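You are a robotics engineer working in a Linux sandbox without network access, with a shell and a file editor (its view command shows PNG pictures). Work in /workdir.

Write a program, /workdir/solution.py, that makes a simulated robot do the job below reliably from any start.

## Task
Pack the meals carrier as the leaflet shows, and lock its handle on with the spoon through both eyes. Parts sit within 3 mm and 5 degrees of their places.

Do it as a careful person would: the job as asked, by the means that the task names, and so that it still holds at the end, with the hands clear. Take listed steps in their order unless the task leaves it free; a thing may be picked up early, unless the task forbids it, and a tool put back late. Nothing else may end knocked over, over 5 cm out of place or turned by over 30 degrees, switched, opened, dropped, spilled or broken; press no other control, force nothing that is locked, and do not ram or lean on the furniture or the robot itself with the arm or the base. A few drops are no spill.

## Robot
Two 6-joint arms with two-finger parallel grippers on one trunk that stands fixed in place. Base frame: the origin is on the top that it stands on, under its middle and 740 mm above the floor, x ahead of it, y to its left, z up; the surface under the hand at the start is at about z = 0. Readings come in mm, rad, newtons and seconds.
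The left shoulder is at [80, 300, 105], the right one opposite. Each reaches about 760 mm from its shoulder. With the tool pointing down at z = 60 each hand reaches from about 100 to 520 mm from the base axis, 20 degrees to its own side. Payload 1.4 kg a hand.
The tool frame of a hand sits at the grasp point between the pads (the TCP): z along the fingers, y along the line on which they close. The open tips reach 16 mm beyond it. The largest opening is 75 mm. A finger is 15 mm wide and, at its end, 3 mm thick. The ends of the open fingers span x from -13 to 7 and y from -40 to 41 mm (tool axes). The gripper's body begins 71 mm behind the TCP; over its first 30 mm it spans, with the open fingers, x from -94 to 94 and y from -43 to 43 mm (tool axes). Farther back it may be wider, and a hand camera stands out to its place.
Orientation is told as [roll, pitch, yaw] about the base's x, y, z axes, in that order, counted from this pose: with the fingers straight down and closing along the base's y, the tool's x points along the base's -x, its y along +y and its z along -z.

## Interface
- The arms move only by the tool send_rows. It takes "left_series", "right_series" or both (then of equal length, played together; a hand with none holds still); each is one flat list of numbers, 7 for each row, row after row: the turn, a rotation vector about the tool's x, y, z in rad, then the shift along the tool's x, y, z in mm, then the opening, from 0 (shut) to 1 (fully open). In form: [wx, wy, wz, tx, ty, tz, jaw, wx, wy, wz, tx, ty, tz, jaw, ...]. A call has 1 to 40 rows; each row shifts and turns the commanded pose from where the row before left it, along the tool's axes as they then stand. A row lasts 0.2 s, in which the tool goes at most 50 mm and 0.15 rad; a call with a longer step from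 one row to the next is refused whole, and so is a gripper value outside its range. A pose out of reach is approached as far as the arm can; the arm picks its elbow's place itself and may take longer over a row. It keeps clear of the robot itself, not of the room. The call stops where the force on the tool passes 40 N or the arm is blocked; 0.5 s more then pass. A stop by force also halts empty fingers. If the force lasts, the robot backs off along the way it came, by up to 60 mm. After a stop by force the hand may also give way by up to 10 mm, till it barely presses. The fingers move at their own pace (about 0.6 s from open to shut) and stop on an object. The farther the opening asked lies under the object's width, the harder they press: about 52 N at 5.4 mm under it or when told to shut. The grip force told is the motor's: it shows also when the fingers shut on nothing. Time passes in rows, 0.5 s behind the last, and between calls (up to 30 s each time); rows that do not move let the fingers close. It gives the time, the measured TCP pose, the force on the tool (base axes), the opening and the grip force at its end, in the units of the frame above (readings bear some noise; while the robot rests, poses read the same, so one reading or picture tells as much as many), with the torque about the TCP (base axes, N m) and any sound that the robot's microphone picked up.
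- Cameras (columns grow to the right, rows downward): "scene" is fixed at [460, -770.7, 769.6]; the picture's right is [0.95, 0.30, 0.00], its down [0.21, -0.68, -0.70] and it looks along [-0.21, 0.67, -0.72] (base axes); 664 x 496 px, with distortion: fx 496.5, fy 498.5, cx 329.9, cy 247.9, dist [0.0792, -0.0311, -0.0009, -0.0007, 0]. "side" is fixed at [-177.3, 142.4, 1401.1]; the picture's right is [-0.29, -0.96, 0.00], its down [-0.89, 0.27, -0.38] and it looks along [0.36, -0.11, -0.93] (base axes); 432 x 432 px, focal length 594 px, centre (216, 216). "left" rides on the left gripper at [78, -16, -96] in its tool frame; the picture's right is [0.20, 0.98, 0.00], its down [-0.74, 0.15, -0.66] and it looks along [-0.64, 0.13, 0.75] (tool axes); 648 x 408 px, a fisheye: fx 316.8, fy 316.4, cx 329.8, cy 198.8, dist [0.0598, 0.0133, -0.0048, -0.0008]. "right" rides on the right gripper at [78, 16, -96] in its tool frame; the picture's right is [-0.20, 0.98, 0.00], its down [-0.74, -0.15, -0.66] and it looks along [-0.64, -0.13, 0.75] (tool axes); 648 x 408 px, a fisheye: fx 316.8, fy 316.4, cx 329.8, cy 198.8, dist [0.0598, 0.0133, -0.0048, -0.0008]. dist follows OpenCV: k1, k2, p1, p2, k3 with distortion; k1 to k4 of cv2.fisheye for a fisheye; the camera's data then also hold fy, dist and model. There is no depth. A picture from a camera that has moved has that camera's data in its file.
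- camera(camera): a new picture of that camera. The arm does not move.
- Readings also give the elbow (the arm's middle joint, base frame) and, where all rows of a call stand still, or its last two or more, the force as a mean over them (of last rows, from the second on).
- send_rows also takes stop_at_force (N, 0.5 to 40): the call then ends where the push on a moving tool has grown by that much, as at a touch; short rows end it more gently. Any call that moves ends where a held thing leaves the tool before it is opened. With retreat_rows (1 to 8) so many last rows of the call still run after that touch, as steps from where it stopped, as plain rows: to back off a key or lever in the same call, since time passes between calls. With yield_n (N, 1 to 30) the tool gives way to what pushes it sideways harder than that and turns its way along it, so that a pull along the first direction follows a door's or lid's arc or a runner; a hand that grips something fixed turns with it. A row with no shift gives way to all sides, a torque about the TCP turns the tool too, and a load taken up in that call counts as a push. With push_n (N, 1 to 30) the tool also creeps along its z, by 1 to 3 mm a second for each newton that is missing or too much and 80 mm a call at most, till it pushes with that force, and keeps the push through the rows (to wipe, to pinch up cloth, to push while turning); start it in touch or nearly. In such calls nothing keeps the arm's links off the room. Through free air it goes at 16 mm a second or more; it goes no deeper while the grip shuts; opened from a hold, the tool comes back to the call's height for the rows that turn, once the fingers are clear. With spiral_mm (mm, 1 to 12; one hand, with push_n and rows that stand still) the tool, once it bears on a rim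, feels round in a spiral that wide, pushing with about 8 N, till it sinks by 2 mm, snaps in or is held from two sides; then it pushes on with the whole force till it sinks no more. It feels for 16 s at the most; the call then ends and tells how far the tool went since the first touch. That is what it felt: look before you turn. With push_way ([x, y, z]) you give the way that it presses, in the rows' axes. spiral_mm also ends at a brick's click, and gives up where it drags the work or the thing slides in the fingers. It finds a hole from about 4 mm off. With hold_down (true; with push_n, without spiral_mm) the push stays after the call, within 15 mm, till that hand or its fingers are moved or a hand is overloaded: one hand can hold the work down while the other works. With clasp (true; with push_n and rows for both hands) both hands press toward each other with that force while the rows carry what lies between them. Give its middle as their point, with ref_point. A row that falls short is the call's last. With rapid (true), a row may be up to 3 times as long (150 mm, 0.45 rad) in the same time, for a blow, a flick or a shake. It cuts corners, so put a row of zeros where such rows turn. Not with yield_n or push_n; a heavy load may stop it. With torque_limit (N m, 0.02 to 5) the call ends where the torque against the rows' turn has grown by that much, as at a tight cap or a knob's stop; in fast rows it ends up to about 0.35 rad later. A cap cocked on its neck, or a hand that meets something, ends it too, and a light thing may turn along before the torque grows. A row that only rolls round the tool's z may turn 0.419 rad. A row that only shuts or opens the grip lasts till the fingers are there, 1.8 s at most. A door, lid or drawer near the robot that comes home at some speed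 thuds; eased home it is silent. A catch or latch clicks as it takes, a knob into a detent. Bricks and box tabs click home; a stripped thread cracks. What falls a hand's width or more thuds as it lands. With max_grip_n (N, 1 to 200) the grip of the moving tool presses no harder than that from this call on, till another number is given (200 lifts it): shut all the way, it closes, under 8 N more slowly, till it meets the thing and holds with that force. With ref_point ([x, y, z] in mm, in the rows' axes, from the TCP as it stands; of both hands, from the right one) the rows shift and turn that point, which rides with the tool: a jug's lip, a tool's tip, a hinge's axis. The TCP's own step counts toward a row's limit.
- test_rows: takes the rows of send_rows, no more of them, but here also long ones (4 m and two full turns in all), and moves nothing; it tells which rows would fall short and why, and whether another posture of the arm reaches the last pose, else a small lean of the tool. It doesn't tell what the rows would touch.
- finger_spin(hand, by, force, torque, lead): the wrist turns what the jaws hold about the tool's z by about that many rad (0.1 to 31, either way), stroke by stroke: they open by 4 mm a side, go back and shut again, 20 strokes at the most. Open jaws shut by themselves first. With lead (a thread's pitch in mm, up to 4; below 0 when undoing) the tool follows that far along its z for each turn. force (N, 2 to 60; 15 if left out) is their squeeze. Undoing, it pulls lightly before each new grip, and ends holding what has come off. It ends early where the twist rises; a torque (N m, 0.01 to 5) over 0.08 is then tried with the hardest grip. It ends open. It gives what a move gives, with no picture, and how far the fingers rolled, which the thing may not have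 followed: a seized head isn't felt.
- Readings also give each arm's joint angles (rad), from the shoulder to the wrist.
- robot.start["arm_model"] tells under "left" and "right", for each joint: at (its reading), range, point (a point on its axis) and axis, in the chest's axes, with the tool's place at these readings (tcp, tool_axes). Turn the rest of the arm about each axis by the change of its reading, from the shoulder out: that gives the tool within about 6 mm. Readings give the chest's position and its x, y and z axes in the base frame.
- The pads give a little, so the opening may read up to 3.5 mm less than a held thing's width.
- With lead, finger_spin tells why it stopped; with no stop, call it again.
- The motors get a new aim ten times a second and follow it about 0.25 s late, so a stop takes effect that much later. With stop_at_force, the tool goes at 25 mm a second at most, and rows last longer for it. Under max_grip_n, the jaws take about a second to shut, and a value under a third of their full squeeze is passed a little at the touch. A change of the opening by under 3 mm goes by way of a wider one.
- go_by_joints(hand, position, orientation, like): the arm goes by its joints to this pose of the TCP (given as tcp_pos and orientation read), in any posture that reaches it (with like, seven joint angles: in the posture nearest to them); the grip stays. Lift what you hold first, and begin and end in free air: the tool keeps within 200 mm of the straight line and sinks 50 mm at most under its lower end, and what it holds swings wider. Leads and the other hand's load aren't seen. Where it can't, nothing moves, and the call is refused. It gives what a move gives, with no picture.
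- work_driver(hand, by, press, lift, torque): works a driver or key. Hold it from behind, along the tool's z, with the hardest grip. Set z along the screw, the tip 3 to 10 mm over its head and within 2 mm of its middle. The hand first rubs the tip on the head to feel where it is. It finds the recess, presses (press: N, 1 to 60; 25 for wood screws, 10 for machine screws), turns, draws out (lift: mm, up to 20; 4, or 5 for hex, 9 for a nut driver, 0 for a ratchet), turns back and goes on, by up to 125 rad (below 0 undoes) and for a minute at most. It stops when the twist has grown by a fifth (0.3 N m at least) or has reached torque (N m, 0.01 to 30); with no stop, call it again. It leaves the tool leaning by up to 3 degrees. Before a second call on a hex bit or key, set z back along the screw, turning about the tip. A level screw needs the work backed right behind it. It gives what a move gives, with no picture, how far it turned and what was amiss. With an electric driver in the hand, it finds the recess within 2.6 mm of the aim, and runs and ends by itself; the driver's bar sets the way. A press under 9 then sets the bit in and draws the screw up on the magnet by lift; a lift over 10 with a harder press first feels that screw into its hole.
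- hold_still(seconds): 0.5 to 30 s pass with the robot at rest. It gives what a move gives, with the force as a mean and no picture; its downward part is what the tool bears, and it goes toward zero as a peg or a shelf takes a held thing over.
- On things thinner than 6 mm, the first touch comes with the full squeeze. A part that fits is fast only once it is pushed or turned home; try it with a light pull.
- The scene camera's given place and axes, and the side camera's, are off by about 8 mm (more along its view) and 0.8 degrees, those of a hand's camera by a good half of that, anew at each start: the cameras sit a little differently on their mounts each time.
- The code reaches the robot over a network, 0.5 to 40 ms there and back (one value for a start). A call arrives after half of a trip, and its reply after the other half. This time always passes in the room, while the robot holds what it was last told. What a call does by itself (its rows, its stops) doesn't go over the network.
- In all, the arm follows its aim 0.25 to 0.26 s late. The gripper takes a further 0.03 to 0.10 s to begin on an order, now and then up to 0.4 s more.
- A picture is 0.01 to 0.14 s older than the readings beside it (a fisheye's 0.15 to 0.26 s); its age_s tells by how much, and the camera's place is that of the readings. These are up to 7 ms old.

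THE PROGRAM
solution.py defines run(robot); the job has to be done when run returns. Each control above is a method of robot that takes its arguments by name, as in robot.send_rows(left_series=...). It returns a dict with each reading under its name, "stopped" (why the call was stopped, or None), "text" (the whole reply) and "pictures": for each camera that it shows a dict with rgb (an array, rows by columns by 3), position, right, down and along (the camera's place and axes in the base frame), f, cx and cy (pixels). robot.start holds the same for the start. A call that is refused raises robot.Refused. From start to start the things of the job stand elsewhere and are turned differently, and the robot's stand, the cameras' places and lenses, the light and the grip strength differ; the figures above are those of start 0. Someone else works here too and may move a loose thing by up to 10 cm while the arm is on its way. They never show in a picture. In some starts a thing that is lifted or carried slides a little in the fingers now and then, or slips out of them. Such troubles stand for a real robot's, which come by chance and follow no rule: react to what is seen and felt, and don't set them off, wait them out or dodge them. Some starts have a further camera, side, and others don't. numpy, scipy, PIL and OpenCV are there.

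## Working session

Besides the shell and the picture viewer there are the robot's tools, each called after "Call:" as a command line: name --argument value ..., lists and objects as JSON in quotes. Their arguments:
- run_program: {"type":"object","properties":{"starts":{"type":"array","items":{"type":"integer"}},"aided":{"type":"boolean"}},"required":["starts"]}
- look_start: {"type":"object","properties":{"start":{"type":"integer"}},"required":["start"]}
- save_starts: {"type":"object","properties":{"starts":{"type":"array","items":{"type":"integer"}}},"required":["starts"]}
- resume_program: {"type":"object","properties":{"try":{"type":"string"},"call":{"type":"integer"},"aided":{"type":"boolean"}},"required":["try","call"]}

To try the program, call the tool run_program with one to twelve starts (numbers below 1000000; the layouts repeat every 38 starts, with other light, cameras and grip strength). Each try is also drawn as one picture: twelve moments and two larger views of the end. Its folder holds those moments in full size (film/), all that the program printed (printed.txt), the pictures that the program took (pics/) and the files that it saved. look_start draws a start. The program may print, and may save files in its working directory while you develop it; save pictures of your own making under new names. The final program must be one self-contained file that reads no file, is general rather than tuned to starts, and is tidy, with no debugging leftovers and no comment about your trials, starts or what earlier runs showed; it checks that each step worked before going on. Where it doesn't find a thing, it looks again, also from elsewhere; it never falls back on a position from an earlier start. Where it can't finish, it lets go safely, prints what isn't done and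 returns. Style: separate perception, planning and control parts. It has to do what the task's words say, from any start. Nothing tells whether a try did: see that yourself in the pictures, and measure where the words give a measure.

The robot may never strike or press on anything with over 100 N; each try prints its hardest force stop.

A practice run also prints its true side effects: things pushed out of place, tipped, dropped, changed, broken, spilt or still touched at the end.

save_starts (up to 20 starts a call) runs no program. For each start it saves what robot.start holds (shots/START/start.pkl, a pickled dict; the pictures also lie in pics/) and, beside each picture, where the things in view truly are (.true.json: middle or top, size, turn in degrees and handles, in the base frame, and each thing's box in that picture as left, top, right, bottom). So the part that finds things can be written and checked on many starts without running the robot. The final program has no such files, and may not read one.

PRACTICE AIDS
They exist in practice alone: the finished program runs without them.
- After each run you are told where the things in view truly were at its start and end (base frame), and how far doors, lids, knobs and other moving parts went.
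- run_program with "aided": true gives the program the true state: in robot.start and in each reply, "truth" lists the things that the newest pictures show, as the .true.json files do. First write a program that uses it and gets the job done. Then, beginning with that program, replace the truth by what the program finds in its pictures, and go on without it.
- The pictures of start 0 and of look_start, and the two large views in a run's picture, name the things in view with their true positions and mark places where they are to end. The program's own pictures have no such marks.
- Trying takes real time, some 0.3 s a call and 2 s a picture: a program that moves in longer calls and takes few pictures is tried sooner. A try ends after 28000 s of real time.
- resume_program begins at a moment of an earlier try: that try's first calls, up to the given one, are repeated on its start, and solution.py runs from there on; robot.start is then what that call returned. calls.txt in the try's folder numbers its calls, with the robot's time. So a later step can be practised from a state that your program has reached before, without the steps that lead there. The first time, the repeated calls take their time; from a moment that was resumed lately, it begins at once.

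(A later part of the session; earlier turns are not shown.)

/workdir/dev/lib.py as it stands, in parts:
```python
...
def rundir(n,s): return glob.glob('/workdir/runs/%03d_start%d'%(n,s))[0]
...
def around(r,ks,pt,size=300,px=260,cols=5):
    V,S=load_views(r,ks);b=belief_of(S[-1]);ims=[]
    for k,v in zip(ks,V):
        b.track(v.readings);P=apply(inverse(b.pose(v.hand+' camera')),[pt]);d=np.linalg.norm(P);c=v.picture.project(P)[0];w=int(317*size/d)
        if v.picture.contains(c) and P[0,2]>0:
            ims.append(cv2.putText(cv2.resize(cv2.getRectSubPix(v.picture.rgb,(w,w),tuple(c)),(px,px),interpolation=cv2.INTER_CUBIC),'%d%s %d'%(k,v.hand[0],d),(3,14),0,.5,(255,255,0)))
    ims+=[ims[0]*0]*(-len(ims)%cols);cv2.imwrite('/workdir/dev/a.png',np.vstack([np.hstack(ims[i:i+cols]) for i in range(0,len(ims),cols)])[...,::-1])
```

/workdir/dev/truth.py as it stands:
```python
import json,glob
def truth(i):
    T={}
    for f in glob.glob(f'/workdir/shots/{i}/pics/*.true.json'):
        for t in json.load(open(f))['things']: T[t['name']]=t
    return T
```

```bash
cd /workdir && cat src/54_layout.py src/60_control.py
```

```text
# =============================================================================
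# Planning: where the frame should stand, and what has to make room for it
# =============================================================================

MOVE_COST = 1.2  # of one more pick and set-down, against the awkwardness of a way
EASY, HARD = 4.5, 12.0
ELBOW_ROOM = 16.0
SHARED_REACH = np.array([(180, -200), (481, 301)])  # corners of where both hands can work
Site = namedtuple("Site", "place blockers crowding rank")


def table_gaps(belief, name, places):
    """For each other thing, the gap that a part would leave to it at each of these places."""
    distances = {"robot": cdist(places[:, :2], [(0, 0)] + [arm_base(hand)[:2] for hand in HANDS]).min(1) - 70}
    for other in belief.things:
        if other != name and belief.parent[other] is None:
            to_other = inverse(belief.pose(other))
            distances[other] = np.min([SHAPES[other].distance(apply(to_other, places + z * UP)) for z in (3, 7, 25)], 0)
    return {other: distance - SHAPES[name].radius for other, distance in distances.items()}


def is_free(belief, name, place):
    return min(table_gaps(belief, name, place[None, :3, 3]).values()) > ELBOW_ROOM / 2


def spread_out(places, costs, apart):
    """Indices of the cheapest places that lie apart from each other."""
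    chosen = []
    for k in np.argsort(costs)[:np.isfinite(costs).sum()]:
        if not chosen or np.linalg.norm(places[chosen] - places[k], axis=1).min() > apart:
            chosen.append(k)
    return chosen


def free_spots(belief, name, site=None):
    """Poses at which a part may stand for a while, near ones first, all clear of a site for the frame."""
    if name == "spoon":
        return [belief.pose("rest") @ turn for turn in turns("rest")]
    here = belief.pose(name)
    places = grid(np.array([(150, belief.room.right + 90), (531, belief.room.left - 90)]), 15).reshape(-1, 3)
    gaps = np.min(list(table_gaps(belief, name, places).values()), 0)
    costs = np.linalg.norm(places - here[:3, 3], axis=1) + 4 * np.maximum(0, 45 - gaps)
    if site is not None:
        gaps = np.minimum(gaps, np.linalg.norm(places - site[:3, 3], axis=1) - SHAPES[name].radius - 95)
    chosen = spread_out(places, np.where(gaps > ELBOW_ROOM, costs, np.inf), 55)
    yaws = yaw_of(here) + np.radians([0, 30, -30, 60, -60, 90] if SHAPES[name].symmetry else [0])
    return [pose(rot_z(yaw), places[k]) for k in chosen[:14] for yaw in yaws]


def cheapest_spot(belief, name, picks, spots):
    """The least cost of a transfer to one of these spots, and that spot."""
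    options = [(plan_transfer(belief, name, spot, picks).cost + 0.03 * k, spot) for k, spot in enumerate(spots)]
    return min(options, key=lambda option: option[0], default=(np.inf, belief.pose(name)))


def leaning_spots(name, spots):
    """The spots as they are, then groups of ever more tilted poses on them, from which a round part tips on by itself."""
    yield spots
    for tilt in () if SHAPES[name].symmetry else (0.3, 0.6, 0.85, np.pi / 2, 1.85):
        leaning = pose(rot_y(tilt), (0, 0, -(SHAPES[name].points @ rot_y(tilt)[2]).min()))
        yield [spot @ turn @ leaning for spot in spots[::2] for turn in turns(name)[::4]]


def plan_righting(belief, name):
    """The most upright pose on a free spot to which one transfer brings a part that is askew, or None."""
    picks = plan_picks(belief, name)[:12]
    for spots in leaning_spots(name, free_spots(belief, name, upright(belief.pose(name), 0))):
        cost, spot = cheapest_spot(belief, name, picks, spots)
        if cost < HARD:
            return spot
    return spot if cost < np.inf else None


def plan_parking(belief, name):
    """An easy way down to a free spot for a part that is in the fingers, as upright as can be, or None."""
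    for spots in leaning_spots(name, free_spots(belief, name)):
        plans = [plan_delivery(belief, name, spot) for spot in spots]
        costs = [cost + 0.7 * k / len(plans) for k, (_, cost) in enumerate(plans)]
        if np.isfinite(costs).any():
            return plans[np.argmin(costs)][0]
    return None


def plan_stopover(belief, name, place=None):
    """Where to put a part down on its way, None if one transfer does better, and the cost of it all."""
    picks = plan_picks(belief, name)
    best, least = None, plan_transfer(belief, name, place, picks).cost
    if least > EASY and name != "spoon" and belief.parent[name] is None:
        for spot in free_spots(belief, name):
            cost = MOVE_COST + plan_transfer(belief, name, spot, picks).cost
            if cost < least - 1:
                cost += plan_transfer(belief.with_thing(name, spot), name, place).cost
                if cost < least:
                    best, least = spot, cost
                if least < EASY:
                    break
    return best, least


def plan_clearing(belief, site, blockers):
    """The moves, each a name and a pose, that bring the frame to a site; their costs; and the scene after them."""
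    moves, costs = [], []
    for name in blockers:
        cost, spot = cheapest_spot(belief, name, plan_picks(belief, name), free_spots(belief, name, site))
        moves, costs, belief = moves + [(name, spot)], costs + [cost], belief.with_thing(name, spot)
    stopover, cost = plan_stopover(belief, "frame", site)
    moves += [("frame", place) for place in (stopover, site) if place is not None]
    return moves, costs + [cost], belief.with_thing("frame", site)


def packing_costs(belief):
    """How awkward each part is to pack with the frame where it stands."""
    for name in PACKING_ORDER:
        yield min(20.0, plan_stopover(belief, name)[1])
        belief = belief.with_thing(name, seat_of(belief, name), "frame")


def frame_sites(belief):
    """Poses for the frame at which the handle and the spoon can be fitted, the most promising first."""
    bare = belief.imagine()
    for name in PARTS[:-2]:
        bare.forget(name)
    picks = {name: plan_picks(bare, name) for name in ("spoon", "handle")}
    places = grid(SHARED_REACH, 10).reshape(-1, 3)
    gaps = table_gaps(belief, "frame", places)
    crowding = np.zeros(len(places))
    for name, gap in gaps.items():
        removal = 1.5 * MOVE_COST if name in PACKING_ORDER[:-1] else np.inf
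        crowding += np.where(gap > ELBOW_ROOM, 1.5 * np.maximum(0, 1 - gap / 60) ** 2, removal)
    sites = []
    for k in spread_out(places, crowding, 38) if picks["spoon"] else []:
        reach, options = places[k] - arm_base(picks["spoon"][0].hand), []
        for turn in (-0.4, -0.15, 0.1, 0.35, 0.7):
            site = pose(rot_z(np.arctan2(reach[1], reach[0]) + turn), places[k])
            scene = bare.with_thing("frame", site)
            cost = plan_transfer(scene, "spoon", picks=picks["spoon"]).cost
            if cost < np.inf:
                options.append((cost + min(EASY, plan_transfer(scene, "handle", picks=picks["handle"]).cost), site))
        if options:
            cost, site = min(options, key=lambda option: option[0])
            blockers = [name for name, gap in gaps.items() if gap[k] <= ELBOW_ROOM]
            sites.append(Site(site, blockers, crowding[k], cost + crowding[k]))
    return sorted(sites, key=lambda site: site.rank)


def plan_layout(belief, reluctance):
    """The moves after which the frame stands, and is turned, so that the hands can do every step."""
    costs = list(packing_costs(belief))
    best, least = [], np.linalg.norm(costs) + sum(costs[-2:]) - reluctance * MOVE_COST
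    DEV.site(least, [], costs)  # DEV
    for count, site in enumerate(frame_sites(belief)[:20]):
        if least < 4 + 1.2 * count or least < site.rank + 1.5:
            break
        moves, costs, scene = plan_clearing(belief, site.place, site.blockers)
        for cost in packing_costs(scene):
            costs.append(cost)
            if site.rank + np.linalg.norm(costs) > least:
                break
        else:
            total = site.crowding + np.linalg.norm(costs) + sum(costs[-2:])
            DEV.site(total, moves, costs)  # DEV
            if total < least:
                best, least = moves, total
    return best
# =============================================================================
# Control: one arm
# =============================================================================

PACE, LADEN_PACE = 45.0, 28.0  # mm a row in free travel
ROWS_PER_CALL = 40
# Checked steps: their length, whether each miss trims the command, and by how much one may fall short.
# Where the hand or its load may touch, trimming would build up force.
Manner = namedtuple("Manner", "step steer shortfall")
BRISK, CREEP, PUSH, BACK = Manner(14, True, 8), Manner(7, True, 7), Manner(9.5, False, 4.2), Manner(14, False, 10)
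FRICTION = 1e-3 * np.array([2.2, 3.8, 4.2, 3.6, 3.3, 3.2])  # rad by which a moving joint trails its aim
TRIM_LIMIT = 0.04
EMPTY_GAP = 0.7  # shut fingers that read less hold nothing


class Blocked(Setback):
    """Something is in the way of a hand or of its load."""


def read_arms(reply):
    """Joint angles and jaw opening of both arms. The angles are taken from the tool's pose, which reads finer."""
    readings = {}
    for hand in HANDS:
        R = Rotation.from_euler("xyz", reply[hand + "_orientation"]).as_matrix() @ FINGERS_DOWN
        q = solve_joints(hand, pose(R, reply[hand + "_tcp_pos"]))
        told = np.delete(reply[hand + "_joint angles"], 2)
        readings[hand] = told if q is None or np.abs(q - told).max() > 0.05 else q, reply[hand + "_finger_gap"]
    return readings


class Arm:
    """Sends an arm along postures and keeps the belief up with its readings."""

    def __init__(self, robot, belief, hand):
        self.robot, self.belief, self.hand = robot, belief, hand
        self.bearing = False  # whether the part in the fingers hangs on the arm
        self.opening = FULL_GAP
        self.trail = []  # the postures by which the hand has come into a tight place
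        self._start_over()

    def _start_over(self):
        self.posture = self.aim = self.belief.joints[self.hand]  # as last wanted, and as commanded for that
        self.command = tool_pose(self.hand, self.aim)  # where the rows sent so far have led
        self.trim, self.trimmed = np.zeros(6), 0  # what the joints were found to fall short by, and over how many steps
        self.anchored = False

    @property
    def tool(self):
        return self.belief.pose(self.hand)

    @property
    def wanted(self):
        return self.belief.links(self.hand, self.posture)[-1]

    def _take(self, reply):
        self.belief.track(read_arms(reply))
        DEV.reply(self, reply)  # DEV
        trouble = reply["stopped"] or next((key for key in reply if "out of reach" in key), None)
        if trouble:
            self._start_over()
            raise Setback(f"the {self.hand} arm stopped: {trouble}")

    def _send(self, aims):
        series = []
        for self.aim in aims:
            step = inverse(self.command) @ tool_pose(self.hand, self.aim)
            # Rounded as the robot rounds them, so that the commanded pose stays known.
            turn, move = Rotation.from_matrix(step[:3, :3]).as_rotvec().round(4), step[:3, 3].round(1)
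            self.command = self.command @ pose(rot(turn), move)
            series += [*turn.tolist(), *move.tolist(), self.opening / FULL_GAP]
        try:
            reply = self.robot.send_rows(**{self.hand + "_series": series})
        except self.robot.Refused as refusal:
            self._start_over()
            raise Setback(f"the {self.hand} arm refused a move: {refusal}") from refusal
        self._take(reply)

    def anchor(self):
        """Rows are relative: set the commanded pose outright, where the hand is, if a stop has left it unknown."""
        if self.anchored:
            return
        aim = self._aim_for(self.posture)
        command = tool_pose(self.hand, aim)
        angles = Rotation.from_matrix(command[:3, :3] @ FINGERS_DOWN).as_euler("xyz")
        with contextlib.suppress(self.robot.Refused):
            reply = self.robot.go_by_joints(hand=self.hand, position=command[:3, 3].tolist(),
                                            orientation=angles.tolist(), like=np.insert(aim, 2, 0).tolist())
            self.aim, self.command, self.anchored = aim, command, True
            self._take(reply)

    def _sag(self, q):
        load = self.belief.held_by(self.hand)
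        return sag(self.hand, q, load, self.belief.local[load]) if load and self.bearing else np.zeros(6)

    def _aim_for(self, q):
        return np.clip(q - self._sag(q) + self.trim, JOINT_LOW + 0.004, JOINT_HIGH - 0.004)

    def follow(self, postures, rest=2):
        """Travel through closely spaced postures, easing in and out."""
        self.trim, self.trimmed = np.zeros(6), 0
        aims = np.array([self.aim] + [self._aim_for(q) for q in postures])
        tools = [tool_pose(self.hand, aim) for aim in aims]
        steps = np.array([gap_between(a, b) for a, b in zip(tools, tools[1:])])
        pace = LADEN_PACE if self.belief.held_by(self.hand) else PACE
        progress = np.r_[0, np.cumsum((steps / (pace, pace * 0.003)).max(1) + 1e-9)]
        for count in range(1, ROWS_PER_CALL - rest + 1):
            speeds = np.minimum(1, np.minimum(np.arange(count) + 1, count - np.arange(count)) / 3)
            if speeds.sum() >= progress[-1]:
                marks = np.cumsum(speeds) / speeds.sum() * progress[-1]
                self.posture = postures[-1]
                self._send([*np.transpose([np.interp(marks, progress, joint) for joint in aims.T]), *[aims[-1]] * rest])
                return
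        self.follow(postures[:len(postures) // 2], 0)
        self.follow(postures[len(postures) // 2:], rest)

    def _posture_for(self, tool):
        q = self.belief.joints_for(self.hand, tool)
        if joint_margin(q) < -0.01:
            raise Setback(f"the {self.hand} arm can't reach that far")
        return q

    def advance(self, tool, point=(0, 0, 0), manner=BRISK):
        """Go straight to a true tool pose in short steps, checking where a point on the tool has got to."""
        way = unit(apply(tool, point) - apply(self.wanted, point))
        for T in straight(self.wanted, tool, manner.step + 0.5):
            self.posture = q = self._posture_for(T)
            self._send([self._aim_for(q + np.clip(2 * (q - self.belief.joints[self.hand]), -FRICTION, FRICTION))] * 2)
            miss = apply(T, point) - apply(self.tool, point)
            DEV.step(self, miss, way, rotvec(T[:3, :3] @ self.tool[:3, :3].T), manner.step, manner.steer, self.trimmed)  # DEV
            if miss @ way > manner.shortfall + (0 if self.trimmed else 10):
                raise Blocked(f"something is in the way of the {self.hand} hand")
            if manner.steer:
                self.trimmed += 1
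                change = max(0.4, 0.9 / self.trimmed) * (q - self.belief.joints[self.hand])
                self.trim = np.clip(self.trim + change, -TRIM_LIMIT, TRIM_LIMIT)

    def mark(self):
        self.trail.append(self.posture)

    def withdraw(self, marks=None):
        """Go back out along the trail, all the way or by so many marks."""
        for _ in self.trail[:marks]:
            self.advance(self.belief.links(self.hand, self.trail.pop())[-1])

    def bear(self, bearing):
        """Take up the weight of the part in the fingers, or leave it to what the part stands on."""
        before, self.bearing, self.trimmed = self._sag(self.posture), bearing, 0
        self._send([self.aim + share * (before - self._sag(self.posture)) for share in (0.5, 1)])

    def set_opening(self, gap):
        self.opening = float(np.clip(gap, 0, FULL_GAP))
        self._send([self.aim] * 3)
        return self.belief.gap[self.hand]
```

```bash
cd /workdir && cat src/70_job.py; cat build.py
```

```text
# =============================================================================
# Control: looking, picking and delivering with both arms
# =============================================================================

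TIPPING = 0.2  # what is let go at a greater tilt has to be found anew


class Crew:
    """The two arms with their cameras. Every step is checked, and raises a Setback if it has not worked."""

    def __init__(self, robot):
        self.robot = robot
        self.belief = Belief(read_arms(robot.start))
        self.arms = {hand: Arm(robot, self.belief, hand) for hand in HANDS}
        self.lens = Picture(robot.start["pictures"]["left"])  # to foresee what a picture will show
        self.hold = None  # how the last part lay in the fingers when they closed
        self.attempts = 0  # at gates, since then

    def travel(self, hand, q):
        arm = self.arms[hand]
        arm.anchor()
        if np.abs(q - arm.posture).max() > 0.01:
            arm.follow(Space(self.belief, hand).path(q))

    def go_home(self, hand):
        self.travel(hand, HOME)
        if self.arms[hand].opening < FULL_GAP:
            self.arms[hand].set_opening(FULL_GAP)

    # ---- looking ----

    def snap(self, hand):
        reply = self.robot.camera(camera=hand)
        return View(hand, Picture(reply["pictures"][hand]), self.belief.readings)

    def check(self, hands, names, others=()):
        """Look with these hands. The named things have to show where they should be, the others not to be gone."""
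        belief, views = self.belief, [self.snap(hand) for hand in hands]
        for name in names:
            admit_disturbance(belief, name, 0.12)
        for name in sorted(dict.fromkeys([*names, *others]), key=lambda name: belief.parent[name] in HANDS):
            parent = belief.parent[name]
            seen = observe(belief, views, name, loose=name in names or parent != "frame")
            if seen is False and parent != "frame" or name in names and not seen:
                if parent is None:
                    belief.forget(name)
                raise Setback(f"the {name} does not show where it should be")

    def watch(self, hand, stations, names, others):
        """As check, with both hands, while this one goes from station to station. The last picture decides."""
        for count, q in enumerate(stations, 1):
            with contextlib.suppress(NoPath):
                self.travel(hand, q)
                if count < len(stations):
                    views = [self.snap(hand)]
                    for name in [*others, *names[::-1]]:
                        observe(self.belief, views, name, loose=False)
        self.check((OTHER[hand], hand), names, others)

    def neighbours(self, T):
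        belief = self.belief
        return [name for name in belief.things
                if belief.parent[name] is None and gap_between(belief.pose(name), T)[0] < 280]

    def scan(self, corners, rounds, merits):
        """Look over a region for what is missing, from ever new places, so many a round; gives the views."""
        belief, places, covered, views = self.belief, grid(corners, 22, 25), 0, []
        hands = [hand for hand in HANDS if not belief.held_by(hand)]
        for hand in hands:
            self.arms[hand].follow(Space(belief, hand).way_up(), rest=0)
        for hand in hands:
            self.go_home(hand)
            views.append(self.snap(hand))
            observe_fingers(belief, views[-1])
            covered += coverage(belief, hand, self.lens, places)
        for count in rounds:
            for hand in hands * count:
                with contextlib.suppress(NoPath):
                    self.travel(hand, lookout(Space(belief, hand), self.lens, places, covered))
                views.append(self.snap(hand))
                covered += coverage(belief, hand, self.lens, places)
            find_missing(belief, views, corners, merits)
            if not belief.missing:
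                break
        return views

    def search(self):
        """Find what is missing: from where the hands are, then around its last place, then all over the table."""
        belief = self.belief
        if belief.room == UNSEEN_ROOM:
            views = self.scan(TABLE_CORNERS, (6, 3), (SURE, LIKELY))
            gauge(belief, views)
            find_missing(belief, views, TABLE_CORNERS, (FAIR,), askew=True)
        else:
            regions = [(TABLE_CORNERS, (5,))]
            last = np.array([belief.local[name][:2, 3] for name in belief.missing if name in belief.local])
            if len(last):
                regions.insert(0, (np.array([last.min(0) - 220, last.max(0) + 220]), (1, 2)))
            find_missing(belief, [self.snap(hand) for hand in HANDS], regions[0][0], (SURE - 0.08,))
            for corners, rounds in regions:
                if belief.missing:
                    views = self.scan(corners, rounds, (SURE,))
                    find_missing(belief, views, corners, (FAIR,), askew=True)
                    find_missing(belief, views, corners, (LIKELY,))
        DEV.found(self)  # DEV
        if belief.missing and not belief.askew:  # what lies askew may cover the rest
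            raise Setback("not found: " + ", ".join(belief.missing))
        belief.open_room()

    # ---- handling ----

    def _bring(self, hand, base, T, point=(0, 0, 0), manner=BRISK):
        """Advance till the part in the fingers, or else the tool, has this pose in a thing's axes."""
        grip = self.belief.relation(self.belief.held_by(hand) or hand, hand)[0]
        self.arms[hand].advance(self.belief.pose(base) @ T @ grip, apply(inverse(grip), point), manner)

    def _pass(self, hand, base, gate, look, arrival_error=None):
        """Creep up to a gate and go through it if the pictures show that it is met; else back off and try anew."""
        belief, aim, blocks = self.belief, gate, 0
        for attempt in range(9):
            lenience = 1 + 0.07 * attempt
            if belief.held_by(hand) == "spoon":
                foresee_droop(belief, self.hold, self.attempts)
            self.attempts += 1
            self._bring(hand, base, aim.start, gate.point, BACK if attempt else BRISK)
            self._bring(hand, base, aim.pose, gate.point, CREEP)
            look()
            if gate_error(aim, belief.relation(base, belief.held_by(hand) or hand)[0]) > lenience**2:
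                continue
            try:
                if gate.beyond is not None:
                    self._bring(hand, base, aim.beyond, gate.point, PUSH)
                if arrival_error is None or arrival_error() < lenience:
                    return
            except Blocked:
                DEV.note("  BLOCKED")  # DEV
                blocks += 1
                aim = regate(gate, blocks)
        raise Setback(f"the {hand} hand does not come into line")

    def pick(self, name, place):
        """Take a part so that it can be brought to a place, or to its seat."""
        belief = self.belief
        hand, grasp, way, _ = plan_whole_transfer(belief, name, place).pick
        arm, planned = self.arms[hand], belief.pose(name)
        stops = [inverse(planned) @ T @ grasp.grip for T in way]
        belief.tried.append((hand, belief.joints_for(hand, planned @ stops[-1])))
        self.go_home(OTHER[hand])
        arm.opening = belief.gap[hand] = opening_for(belief, name, grasp)
        self.travel(hand, belief.joints_for(hand, planned @ stops[0]))
        self.check([hand], [], [name] + self.neighbours(planned))
        if np.greater(gap_between(planned, belief.pose(name)), (10, 0.12)).any():
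            raise Setback(f"the {name} has moved")
        for T in stops[:-1]:
            self._bring(hand, name, T)
            arm.mark()
        approach = gate_before(stops[-1], unit((stops[-1] - stops[-2])[:3, 3]), 0, 2.0, None)
        if belief.parent[name] == "frame":
            self._pass(hand, name, approach, lambda: self.check([hand], [], ["frame", name]))
        else:
            self._bring(hand, name, blend(*stops, 0.46))
            self.check([hand], [], [name])
            self._pass(hand, name, approach, lambda: self.check([hand], [name]))
        arm.set_opening(grasp.width + 6)
        gap = arm.set_opening(0)
        DEV.note("%s grip %.1f" % (hand, gap))  # DEV
        if gap < EMPTY_GAP or abs(gap - grasp.width) > 5:
            arm.set_opening(max(gap, grasp.width) + leeway(name))
            admit_disturbance(belief, name)
            if belief.parent[name] is None:
                belief.forget(name)
            raise Setback(f"the fingers did not close on the {name}")
        belief.attach(name, hand)
        self.hold, self.attempts = belief.local[name], 0
        belief.loosen(name, (2, 2, 2, *((0.012, 0.025, 0.04) if name == "spoon" else [0.055] * 3)), inverse(self.hold))
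        arm.bear(True)
        arm.withdraw()
        self.check([hand], [], [name])

    def deliver(self, name, place):
        """Bring the part in the fingers to a place on the table, or to its seat, and let go of it there."""
        belief, hand = self.belief, self.belief.parent[name]
        arm, base, grip = self.arms[hand], "frame" if place is None else None, inverse(belief.local[name])
        way, _ = plan_delivery(belief, name, place)
        DEV.note("cost %.1f" % _)  # DEV
        if way is None or not (base or is_free(belief, name, place)):
            self.set_down(name)
            raise Setback(f"there was no way for the {name} as it was held")
        names, others = ([name, base], LANDMARKS[name]) if base else ([name], self.neighbours(place))
        stops = [inverse(belief.pose(base)) @ T for T in way]
        postures = [belief.joints_for(hand, T @ grip) for a, b in zip(way[:1] + way, way) for T in straight(a, b, 35)]

        def look():
            self.watch(OTHER[hand], stations, names, others)

        def arrival_error():
            look()
            DEV.note("held " + ps(belief.relation(base, name)[0]))  # DEV
            return seat_error(belief, name) / 0.58 if base else gap_between(belief.pose(name), stops[-1])[0] / 5

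        belief.tried.append((hand, postures[-1]))
        self.go_home(OTHER[hand])
        self.travel(hand, postures[0])
        groups = passages(name, stops, base)
        for gates in groups:
            T = belief.pose(base) @ (gates[0].pose if name == "spoon" else stops[-1])
            space = Space(belief.imagine(**{hand: belief.joints_for(hand, T @ grip)}), OTHER[hand])
            space.keep_off(postures)
            stations = [plan_station(belief, space, self.lens, names, apply(T, gates[-1].point), vantage)
                        for vantage in ((ABOVE, BESIDE) if base and name == "spoon" else (ASLANT,))]
            if not arm.trail:
                look()
                self._bring(hand, base, stops[0])
            for gate in gates:
                arm.mark()
                self._pass(hand, base, gate, look, arrival_error if gate is groups[-1][-1] else None)
        self.let_go(name, base)
        arm.advance(straight(arm.wanted, belief.links(hand, arm.trail[-1])[-1], 20)[0], manner=CREEP)
        arm.withdraw(1)
        look()
        arm.withdraw()

    def set_down(self, name):
        """Put the held part on a free spot, by feel. If it has no way there as it lies now, it goes as gripped."""
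        belief, hand = self.belief, self.belief.parent[name]
        arm, way = self.arms[hand], plan_parking(belief, name)
        if way is None:
            belief.local[name] = self.hold
            way = plan_parking(belief, name)
        if way is None:
            raise Setback(f"there is no place to put the {name} down")
        self.go_home(OTHER[hand])
        self.travel(hand, belief.joints_for(hand, way[0] @ inverse(belief.local[name])))
        self.check([hand], [], self.neighbours(way[-1]))
        arm.mark()
        with contextlib.suppress(Blocked):
            self._bring(hand, None, shift(z=-PRESS) @ way[-1], manner=CREEP)
        self.let_go(name, None)
        arm.withdraw()

    def let_go(self, name, base):
        belief, hand = self.belief, self.belief.parent[name]
        self.arms[hand].bear(False)
        belief.attach(name, base)
        belief.loosen(name, (2, 2, 3, 0.04, 0.04, 0.03))
        if base is None and tilt_of(belief.pose(name)) > TIPPING:
            belief.forget(name)
        elif base is None or name == "spoon":
            belief.stand(name, SEAT_HEIGHT[name] - SPOON_PLAY if base else 0)
        self.arms[hand].set_opening(belief.gap[hand] + leeway(name))

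    def recover(self):
        """After a setback: find out what the fingers still hold, and get the hands out of tight places."""
        belief = self.belief
        for hand, arm in self.arms.items():
            name = belief.held_by(hand)
            if name and arm.set_opening(0) < EMPTY_GAP:
                self._note_fall(name)
                arm.set_opening(18)
            arm.anchor()
            arm.withdraw()

    def _note_fall(self, name):
        """A part that has left the fingers above its seat is expected there, any other has to be sought."""
        belief = self.belief
        belief.forget(name)
        if name in SEAT_HEIGHT and "frame" in belief.things:
            T = inverse(belief.pose("frame")) @ belief.local[name]
            if np.linalg.norm(T[:2, 3]) < (45 if name == "spoon" else 20):
                belief.put(name, upright(T, SEAT_HEIGHT[name]), np.zeros(6), "frame")
                admit_disturbance(belief, name)

    def inspect(self, name):
        """Look at a part in the frame with each hand in turn."""
        belief = self.belief
        admit_disturbance(belief, name, 0.5)
        verdicts = []
        for hand in HANDS:
            self.go_home(OTHER[hand])
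            point = apply(belief.pose(name), 20 * UP)
            self.travel(hand, plan_station(belief, Space(belief, hand), self.lens, [name, "frame"], point))
            views = [self.snap(hand)]
            observe(belief, views, "frame")
            verdicts.append(observe(belief, views, name))
        if not any(verdicts):
            belief.forget(name)
            raise Setback(f"the {name} is not in the frame")


# =============================================================================
# The job
# =============================================================================

PATIENCE = 10  # setbacks without a part being packed


class Job:
    """Packs part after part, and starts from what it then sees after each setback."""

    def __init__(self, robot):
        self.crew = Crew(robot)
        self.belief = self.crew.belief
        self.to_pack = list(PACKING_ORDER)
        self.moves = []  # each a part with its place on the table, or with None for its seat
        self.setbacks = self.deliveries = self.layouts = 0

    @property
    def load(self):
        return self.belief.held_by("left") or self.belief.held_by("right")

    def work(self):
        while self.to_pack and self.setbacks < PATIENCE:
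            try:
                self._step()
            except Setback as setback:
                print("Setback:", setback)
                self.setbacks += 1
                self.moves = self.moves[:1] if self.load else []

    def _step(self):
        belief, crew, due = self.belief, self.crew, self.to_pack[0]
        DEV.checkpoint(self)  # DEV
        crew.recover()
        layout_upset = "frame" in belief.missing and "frame" not in belief.parent.values()
        if self.load and self.setbacks > PATIENCE // 2:
            self._unload()
        covered = belief.askew or self.load and not set(belief.missing) & set(belief.local)
        if belief.missing and not covered:
            self.moves = self.moves[:1] if self.load else []
            crew.search()
        if belief.parent.get(due) == "frame":
            crew.inspect(due)
            if self._accept(due):
                return
        if self.load and (self.deliveries >= 3 or layout_upset):
            self._unload()
        self._plan()
        name, place = self.moves[0]
        DEV.errand(name, place)  # DEV
        if not self.load:
            self.deliveries = 0
            crew.pick(name, place)
        if place is not None and tilt_of(place) > TIPPING:
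            self._unload()
            raise Setback(f"the {name} has yet to be seen upright")
        self.deliveries += 1
        crew.deliver(name, place)
        del self.moves[0], belief.tried[:]
        self.layouts += name == "frame" and not self.moves
        if place is None and not self._accept(name):
            raise Setback(f"the {name} does not sit right")

    def _unload(self):
        self.crew.set_down(self.load)
        self.moves = []

    def _plan(self):
        belief, due = self.belief, self.to_pack[0]
        if not self.moves and belief.askew:
            name = max(belief.askew, key=lambda name: belief.pose(name)[2, 3])
            spot = plan_righting(belief, name)
            if spot is None:
                belief.forget(name)
                raise Setback(f"no hand can stand the {name} up")
            self.moves = [(name, spot)]
        if not self.moves and "frame" not in belief.parent.values():
            self.moves = plan_layout(belief, reluctance=1 + 2 * self.layouts)
        if not self.moves:
            self.moves = [(due, plan_stopover(belief, due)[0])]

    def _accept(self, name):
        """Count a part as packed if it sits well within the tolerance, or after setbacks just within it."""
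        DEV.seated(self, name)  # DEV
        seated = seat_error(self.belief, name) < min(1.0, 0.82 + 0.05 * self.setbacks)
        if seated:
            self.to_pack.remove(name)
            self.setbacks = 0
        return seated

    def finish(self):
        """Put down what is still held, take the hands away and tell what is left undone."""
        crew = self.crew
        for _ in range(3):
            with contextlib.suppress(Setback):
                crew.recover()
                if self.load:
                    crew.set_down(self.load)
                for hand in HANDS:
                    crew.go_home(hand)
                break
        print("Not packed: " + ", ".join(self.to_pack) if self.to_pack else "The carrier is packed and locked.")


def run(robot):
    job = Job(robot)
    try:
        job.work()
    except Exception as error:  # whatever has gone wrong, the hands still have to let go and get clear
        print("Stopped by", repr(error))
        DEV.note(traceback.format_exc())  # DEV
    job.finish()
import glob,sys,re
mode=sys.argv[1] if len(sys.argv)>1 else 'dev'
src=''.join(open(f).read().rstrip('\n')+'\n\n\n' for f in sorted(glob.glob('/workdir/src/*.py'))).rstrip('\n')+'\n'
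if mode=='final':
    src=''.join(l for l in src.splitlines(True) if not l.rstrip().endswith('# DEV'))
else:
    src+='\n\n'+open('/workdir/dev/devtools.py').read()
    for f in sys.argv[2:]: src+='\n\n'+open(f).read()
open('/workdir/solution.py','w').write(src)
print(mode,len(src.splitlines()),'lines')
```

```bash
cd /workdir && cat dev/devtools.py; cat dev/tr; cat dev/askewtest.py dev/findtest.py; diff dev/src_v8/44_finder.py src/44_finder.py; diff dev/src_v8/20_models.py src/20_models.py
```

```text
import pickle,time
np.set_printoptions(precision=2,suppress=True,linewidth=170)
TRUE={'frame':'carrier frame','rice tin':'boiled rice tin','dal tin':'dal tin','curry tin':'chicken curry tin','empty tin':'empty tin','cup':'pickle cup','lid':'carrier lid','handle':'carrier handle','spoon':'locking spoon','rest':'spoon rest','leaflet':'leaflet'}
def true_pose(t): return pose(rot_z(np.radians(t['yaw'])),(*t['centre'][:2],0))
def true_belief(T):
    b=Belief({h:(HOME,75.) for h in HANDS})
    for n,k in TRUE.items():
        if k in T: b.put(n,true_pose(T[k]),on_table(1))
    if T: b.open_room()
    return b
import os,traceback,sys,builtins
def ps(T): return '[%.1f %.1f %.1f | %.1f %.1f y%.1f]'%(*T[:3,3],*np.degrees(T[:2,2]),np.degrees(yaw_of(T)))
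class DEV:
    truth={};n=0;t=0;log=[];quiet=False;save=False;calls=0;out=None;steps=[];fits=[];sites=[];gates=[];ck=0;moved={};keys=set()
    def note(*a):
        if DEV.out: builtins.print('%4.0f'%DEV.t,*a,file=DEV.out,flush=True)
        elif not DEV.quiet: builtins.print(*a)
    def site(tot,m,c): DEV.sites.append((tot,'tot %.1f %s %s'%(tot,' '.join('%s(%d,%d,%d)'%(n[:5],*T[:2,3],np.degrees(yaw_of(T))) for n,T in m),np.round(c,1))))
    def reply(arm,r):
        DEV.t=r['t'];DEV.log.append((r['t'],arm.hand,arm.aim.copy(),arm.belief.joints[arm.hand].copy(),r[arm.hand+'_force'],r[arm.hand+'_finger_gap'],arm.belief.held_by(arm.hand)))
        ex={k:v for k,v in r.items() if k not in DEV.keys and 'mean' not in k and 'allow a turn' not in k and 'so far' not in k}
        if ex or r['stopped']: print('REPLY t=%.1f'%r['t'],r['stopped'],ex)
    gl=[];lk=''
    def looks(n,t,f): DEV.lk=' t%.2f'%np.mean(t or [0])+(' f%.2f/%d'%(np.median(f),len(f)) if f else '')
    def guess(n,s,g,m):
        DEV.note('  guess',n,'s%.2f (%d,%d) m%.2f%s'%(s,*g[:2,3],m,DEV.lk));DEV.lk=''
    def found(c):
        b=c.belief;DEV.note('FOUND',' '.join('%s(%d,%d,%d)'%(n[:5],*b.pose(n)[:2,3],np.degrees(yaw_of(b.pose(n))))+('~%.0f'%np.hypot(*(b.pose(n)[:2,3]-DEV.truth[TRUE[n]]['centre'][:2])) if TRUE[n] in DEV.truth else '') for n in b.things),'missing',b.missing)
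    def step(arm,miss,way,turn,step,steer,count):
        DEV.steps.append((DEV.t,arm.hand,arm.belief.held_by(arm.hand),miss,way,turn.copy(),step,steer,count,arm.trim.copy(),arm.posture))
        DEV.note('      step',arm.hand[0],int(step),'S' if steer else 'P',way.round(1),'miss',miss.round(1),'turn %.0f'%(1e3*np.linalg.norm(turn)),'trim',arm.trim[:3].round(1))
    def gate(miss,a): DEV.gates.append((miss,a));DEV.note('  gate',miss.round(1),'%.0f'%(a*1e3))
    def errand(n,p):
        if DEV.sites: DEV.note('layout',min(DEV.sites)[1]);DEV.sites=[]
        DEV.note('ERRAND',n,'seat' if p is None else ps(p))
    def fit(b,v,n,f,dist):
        if DEV.quiet: return
        k=getattr(v.picture,'k',-1)
        if not f.count: DEV.note('   #%d %s %s nofit'%(k,v.hand[0],n));return
        d=log_pose(inverse(f.expected)@f.pose);T=b.pose(v.hand+' camera')@f.pose
        rel=ps(inverse(b.pose('frame'))@T) if n!='frame' and 'frame' in b.parent and np.linalg.norm((T-b.pose('frame'))[:2,3])<(200 if n=='spoon' else 105) else 'W'+ps(T)
        DEV.note('   #%d %s %-9s n%d sup %.2f z%.1f d %.1f/%.1f'%(k,v.hand[0],n,f.count,f.support,f.surprise,np.linalg.norm(d[:3]),np.degrees(np.linalg.norm(d[3:]))),rel,'DIST%.1f'%dist if dist else '')
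        DEV.fits.append((k,v.hand,n,b.parent[n],f.count,f.support,f.surprise,d,dist))
        if DEV.save:
            if not hasattr(v.picture,'im'): v.picture.im=cv2.resize(v.picture.rgb,None,fx=2,fy=2,interpolation=cv2.INTER_CUBIC)
            for p,h in zip(v.picture.project(apply(f.pose,f.dbg[0])),f.dbg[-1]): cv2.circle(v.picture.im,tuple(np.rint(p*2+.5).astype(int).tolist()),1,(255,255,0) if h>.5 else (255,0,255),-1)
            cv2.imwrite('v%03d.jpg'%k,v.picture.im[...,::-1],[1,80])
    def seated(p,n):
        t,f=DEV.truth.get(TRUE[n]),DEV.truth.get(TRUE['frame'])
        DEV.note('SEATED',n,'%.2f'%seat_error(p.belief,n),ps(p.belief.local[n]),*(('true',apply(inverse(true_pose(f)),t['centre']).round(1),t.get('tilt'),f['centre'],f['yaw']) if t else ()))
    def checkpoint(j):
        DEV.note('== ck%d call %d'%(DEV.ck,DEV.calls))
        B=dict(j.belief.__dict__,room=tuple(j.belief.room))
        pickle.dump((B,{h:{k:v for k,v in a.__dict__.items() if k not in('robot','belief')} for h,a in j.crew.arms.items()},{k:v for k,v in j.__dict__.items() if k not in('crew','belief')},DEV.calls,DEV.n,DEV.ck,DEV.truth,DEV.keys,RNG.bit_generator.state),open('ck%d.pkl'%DEV.ck,'wb'));DEV.ck+=1
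class Spy:
    def __init__(s,r): s.r=r;s.start=r.start;s.Refused=r.Refused
    def __getattr__(s,k):
        def f(**a):
            DEV.calls+=1;o=getattr(s.r,k)(**a)
            for t in o.get('truth') or []: DEV.truth[t['name']]=t
            if k=='camera': DEV.pic=o['pictures'][a['camera']]
            return o
        return f
_snap=Crew.snap
def snap(s,h):
    v=_snap(s,h);v.picture.k=DEV.n
    pickle.dump(dict(hand=h,pic={k:x for k,x in DEV.pic.items() if k!='rgb'},png=cv2.imencode('.jpg',DEV.pic['rgb'],[1,97])[1],readings=v.readings,belief=dict(s.belief.__dict__,room=tuple(s.belief.room),covariance=s.belief.covariance.astype(np.float32)),truth=DEV.truth,t=DEV.t,call=DEV.calls),open('s%03d.pkl'%DEV.n,'wb'));DEV.n+=1
    return v
Crew.snap=snap
def restore(robot,path):
    B,A,J,DEV.calls,DEV.n,DEV.ck,DEV.truth,DEV.keys,RNG.bit_generator.state=pickle.load(open(path,'rb'))
    robot.start=pickle.load(open('/workdir/shots/0/start.pkl','rb'));j=Job(robot);j.belief.__dict__.update(B,room=Room(*B['room']));j.__dict__.update(J)
    for h in HANDS: j.crew.arms[h].__dict__.update(A[h])
    return j
_run=run
def print(*a,**k):
    builtins.print(*a,**k)
    if DEV.out: DEV.note('!!',*a)
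def run(robot):
    DEV.keys=set(robot.start)|{'stopped','text','truth','pictures'};DEV.out=open('trace.txt','w');DEV.save=True
    for t in robot.start.get('truth') or []: DEV.truth[t['name']]=t
    t0=time.time()
    try: _run(Spy(robot))
    except Exception: print('EXC',[(f.name,f.lineno) for f in traceback.extract_tb(sys.exc_info()[2])],repr(sys.exc_info()[1]));DEV.note(traceback.format_exc())
    pickle.dump((DEV.log,DEV.steps,DEV.fits,DEV.gates),open('log.pkl','wb'));print('END t=%.0f real %.0f cpu %.0f pics %d calls %d'%(DEV.t,time.time()-t0,time.process_time(),DEV.n,DEV.calls))
#!/bin/bash
# tr run start from to [level 0: events, 1: +fits, 2: +steps]
f=/workdir/runs/$(printf %03d $1)_start$2/trace.txt
case ${5:-0} in 0) p='step \|   #\|guess';; 1) p='step \|guess';; *) p='^$';; esac
awk -v a=${3:-0} -v b=${4:-99999} '$1>=a && $1<=b' $f | grep -v "None {'stops so" | grep -v "$p" | sed 's/ trim .*//; s/  */ /g' | cut -c1-${W:-120}
exec(open('/workdir/dev/lib.py').read())
def show(b,names):
    for n in names: print(n,ps(b.pose(n)) if n in b.things else None, apply(b.pose(n),(0,0,110 if n=='frame' else 24)) if n in b.things else '')
if sys.argv[1]=='132':
    r=rundir(23,132);V,S=load_views(r,range(93,101));b=belief_of(S[-1])
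    last=np.array([b.local['empty tin'][:2,3]]);print(last);c=np.array([last.min(0)-220,last.max(0)+220])
    b.forget('spoon')
    t=time.time();find_missing(b,V,c,(SURE,));print('upright',time.time()-t,b.missing);find_missing(b,V,c,(0.62,),True);print(time.time()-t);show(b,['empty tin','spoon'])
else:
    r=rundir(20,107);V,S=load_views(r,range(18));b=Belief(V[0].readings)
    for v in V[:2]: b.track(v.readings);observe_fingers(b,v)
    b.track(V[-1].readings);DEV.quiet=True
    find_missing(b,V,TABLE_CORNERS,(SURE,LIKELY));gauge(b,V);print(b.missing);DEV.quiet=False
    t=time.time();find_missing(b,V,TABLE_CORNERS,(0.62,),True);print(time.time()-t);show(b,PARTS)
pickle.dump(dict(b.__dict__,room=tuple(b.room)),open('dev/askew%s.pkl'%sys.argv[1],'wb'))
exec(open('/workdir/dev/lib.py').read())
import resource
mem=lambda:resource.getrusage(resource.RUSAGE_SELF).ru_maxrss//1024
print('base',mem())
for r in sorted(glob.glob(sys.argv[1]))[int(sys.argv[2])::int(sys.argv[3])]:
    V,S=load_views(r);b=Belief(V[0].readings);DEV.truth=S[-1]['truth'];DEV.quiet=True
    for v in V[:2]: b.track(v.readings);observe_fingers(b,v)
    t=time.process_time();find_missing(b,V,TABLE_CORNERS);t1=time.process_time();gauge(b,V)
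    print(r[-11:],'%.0f+%.0fs'%(t1-t,time.process_time()-t1),mem(),'MB',' '.join('%s %.0f'%(n[:4],np.hypot(*(b.pose(n)[:2,3]-DEV.truth[TRUE[n]]['centre'][:2]))) for n in b.things if TRUE[n] in DEV.truth),b.missing,flush=True)
98,99c98,99
<     """Whether a thing has its colour, and a pale tin its filling."""
<     if name not in TINTS or name in belief.parent.values():
---
>     """Whether a thing has its colour, and a pale tin its filling, unless it is covered or upside down."""
>     if name not in TINTS or name in belief.parent.values() or tilt_of(belief.pose(name)) > np.pi - 0.15:
150,151c150,151
< def vacant(belief, places, margin):
<     """Which places are off the leaflet, and by this margin outside the round things that have been found."""
---
> def vacant(belief, places):
>     """Which places are off the leaflet, and off the round things that have been found."""
158c158
<             free &= np.linalg.norm(local[..., :2], axis=-1) > SHAPES[name].radius + margin
---
>             free &= np.linalg.norm(local[..., :2], axis=-1) > SHAPES[name].radius + 10
171c171
<     allowed = vacant(belief, places, 10)
---
>     allowed = vacant(belief, places)
189,191c189,194
< def tint_score(cameras, name, points):
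<     """For many places at once, how well the best of some pictures shows a thing's colour there."""
<     return np.max([tint_match(picture.colours(apply(to_camera, points)), name) for picture, to_camera in cameras], 0)
---
> def tint_score(cameras, name, points, axes):
>     """For many poses at once, how well the best of some pictures shows a thing's colour, if its top faces any."""
>     scores = [np.where((unit(inverse(to_camera)[:3, 3] - points) * axes).sum(1) > 0.1,
>                        tint_match(picture.colours(apply(to_camera, points)), name), -1)
>               for picture, to_camera in cameras]
>     return np.where(np.max(scores, 0) < 0, 0.5, np.max(scores, 0))
196,201c199,201
<     shape, count, most_tilt = SHAPES[name], 6000, 0.4 if name == "spoon" else 1.65
<     edges = np.c_[shape.points, shape.tangents]
<     if name == "cup":
<         edges = np.vstack([edges, CUP_FOOT])
<     middle = edges[:, :3].mean(0)
<     edges = edges[np.linspace(0, len(edges) - 1, 40).astype(int)] - (*middle, 0, 0, 0)
---
>     shape, count, most_tilt = SHAPES[name], 6000, {"spoon": 0.4, "cup": np.pi}.get(name, 1.65)
>     middle = shape.points.mean(0)
>     edges = np.c_[shape.points - middle, shape.tangents][np.linspace(0, len(shape.points) - 1, 40).astype(int)]
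212c212
<         score = edge_score(cameras, edges, middles, turns, reach) * vacant(belief, middles, -15)
---
>         score = edge_score(cameras, edges, middles, turns, reach) * vacant(belief, middles)
215c215,216
<             score *= 0.3 + tint_score(cameras, name, middles + turns.apply(TINTS[name][2] * UP - middle))
---
>             tops = middles + turns.apply(TINTS[name][2] * UP - middle)
>             score *= 0.3 + tint_score(cameras, name, tops, turns.apply(UP))
170c170
<     "cup": Shape([circle(23.8, 27, 52), circle(22.9, 27, 52)],
---
>     "cup": Shape([circle(23.8, 27, 52), circle(22.9, 27, 52), circle(23.2, 0, 44)],
178d177
< CUP_FOOT = circle(23, 1, 80)  # too round an edge to measure by
181a181,184
> WEIGHT = {"frame": 2.4, "rice tin": 2.2, "dal tin": 2.2, "curry tin": 2.2, "empty tin": 0.7,
>           "cup": 0.5, "lid": 0.8, "handle": 0.7, "spoon": 0.3}  # N
> 
> STIFFNESS = 1000.0 * np.array([80, 80, 80, 10, 10, 10])  # of the joints, N mm / rad
208a212,217
> 
> 
> def sag(hand, q, name, local):
>     """How far the soft joints give under a part that has this pose in the tool's axes."""
>     centre, weight = apply(tool_pose(hand, q) @ local, (0, 0, 20)), -WEIGHT[name] * UP
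>     return np.r_[weight, np.cross(centre, weight)] @ joint_twists(hand, q) / STIFFNESS
```

```bash
cd /workdir && export OMP_NUM_THREADS=1 OPENBLAS_NUM_THREADS=1 && cat > dev/t.py <<'E'
exec(open('/workdir/dev/lib.py').read())
around(rundir(25,153),range(20,36),(406,7,14),size=110,px=220,cols=6)
import shutil;shutil.copy('/workdir/dev/a.png','/workdir/dev/b.png')
around(rundir(24,145),range(148,156),(153,26,20),size=110,px=220,cols=6)
a=cv2.imread('/workdir/dev/a.png');b=cv2.imread('/workdir/dev/b.png');cv2.imwrite('/workdir/dev/c.png',np.vstack([b,a]))
E
python dev/t.py
```

```text
(no output)
```

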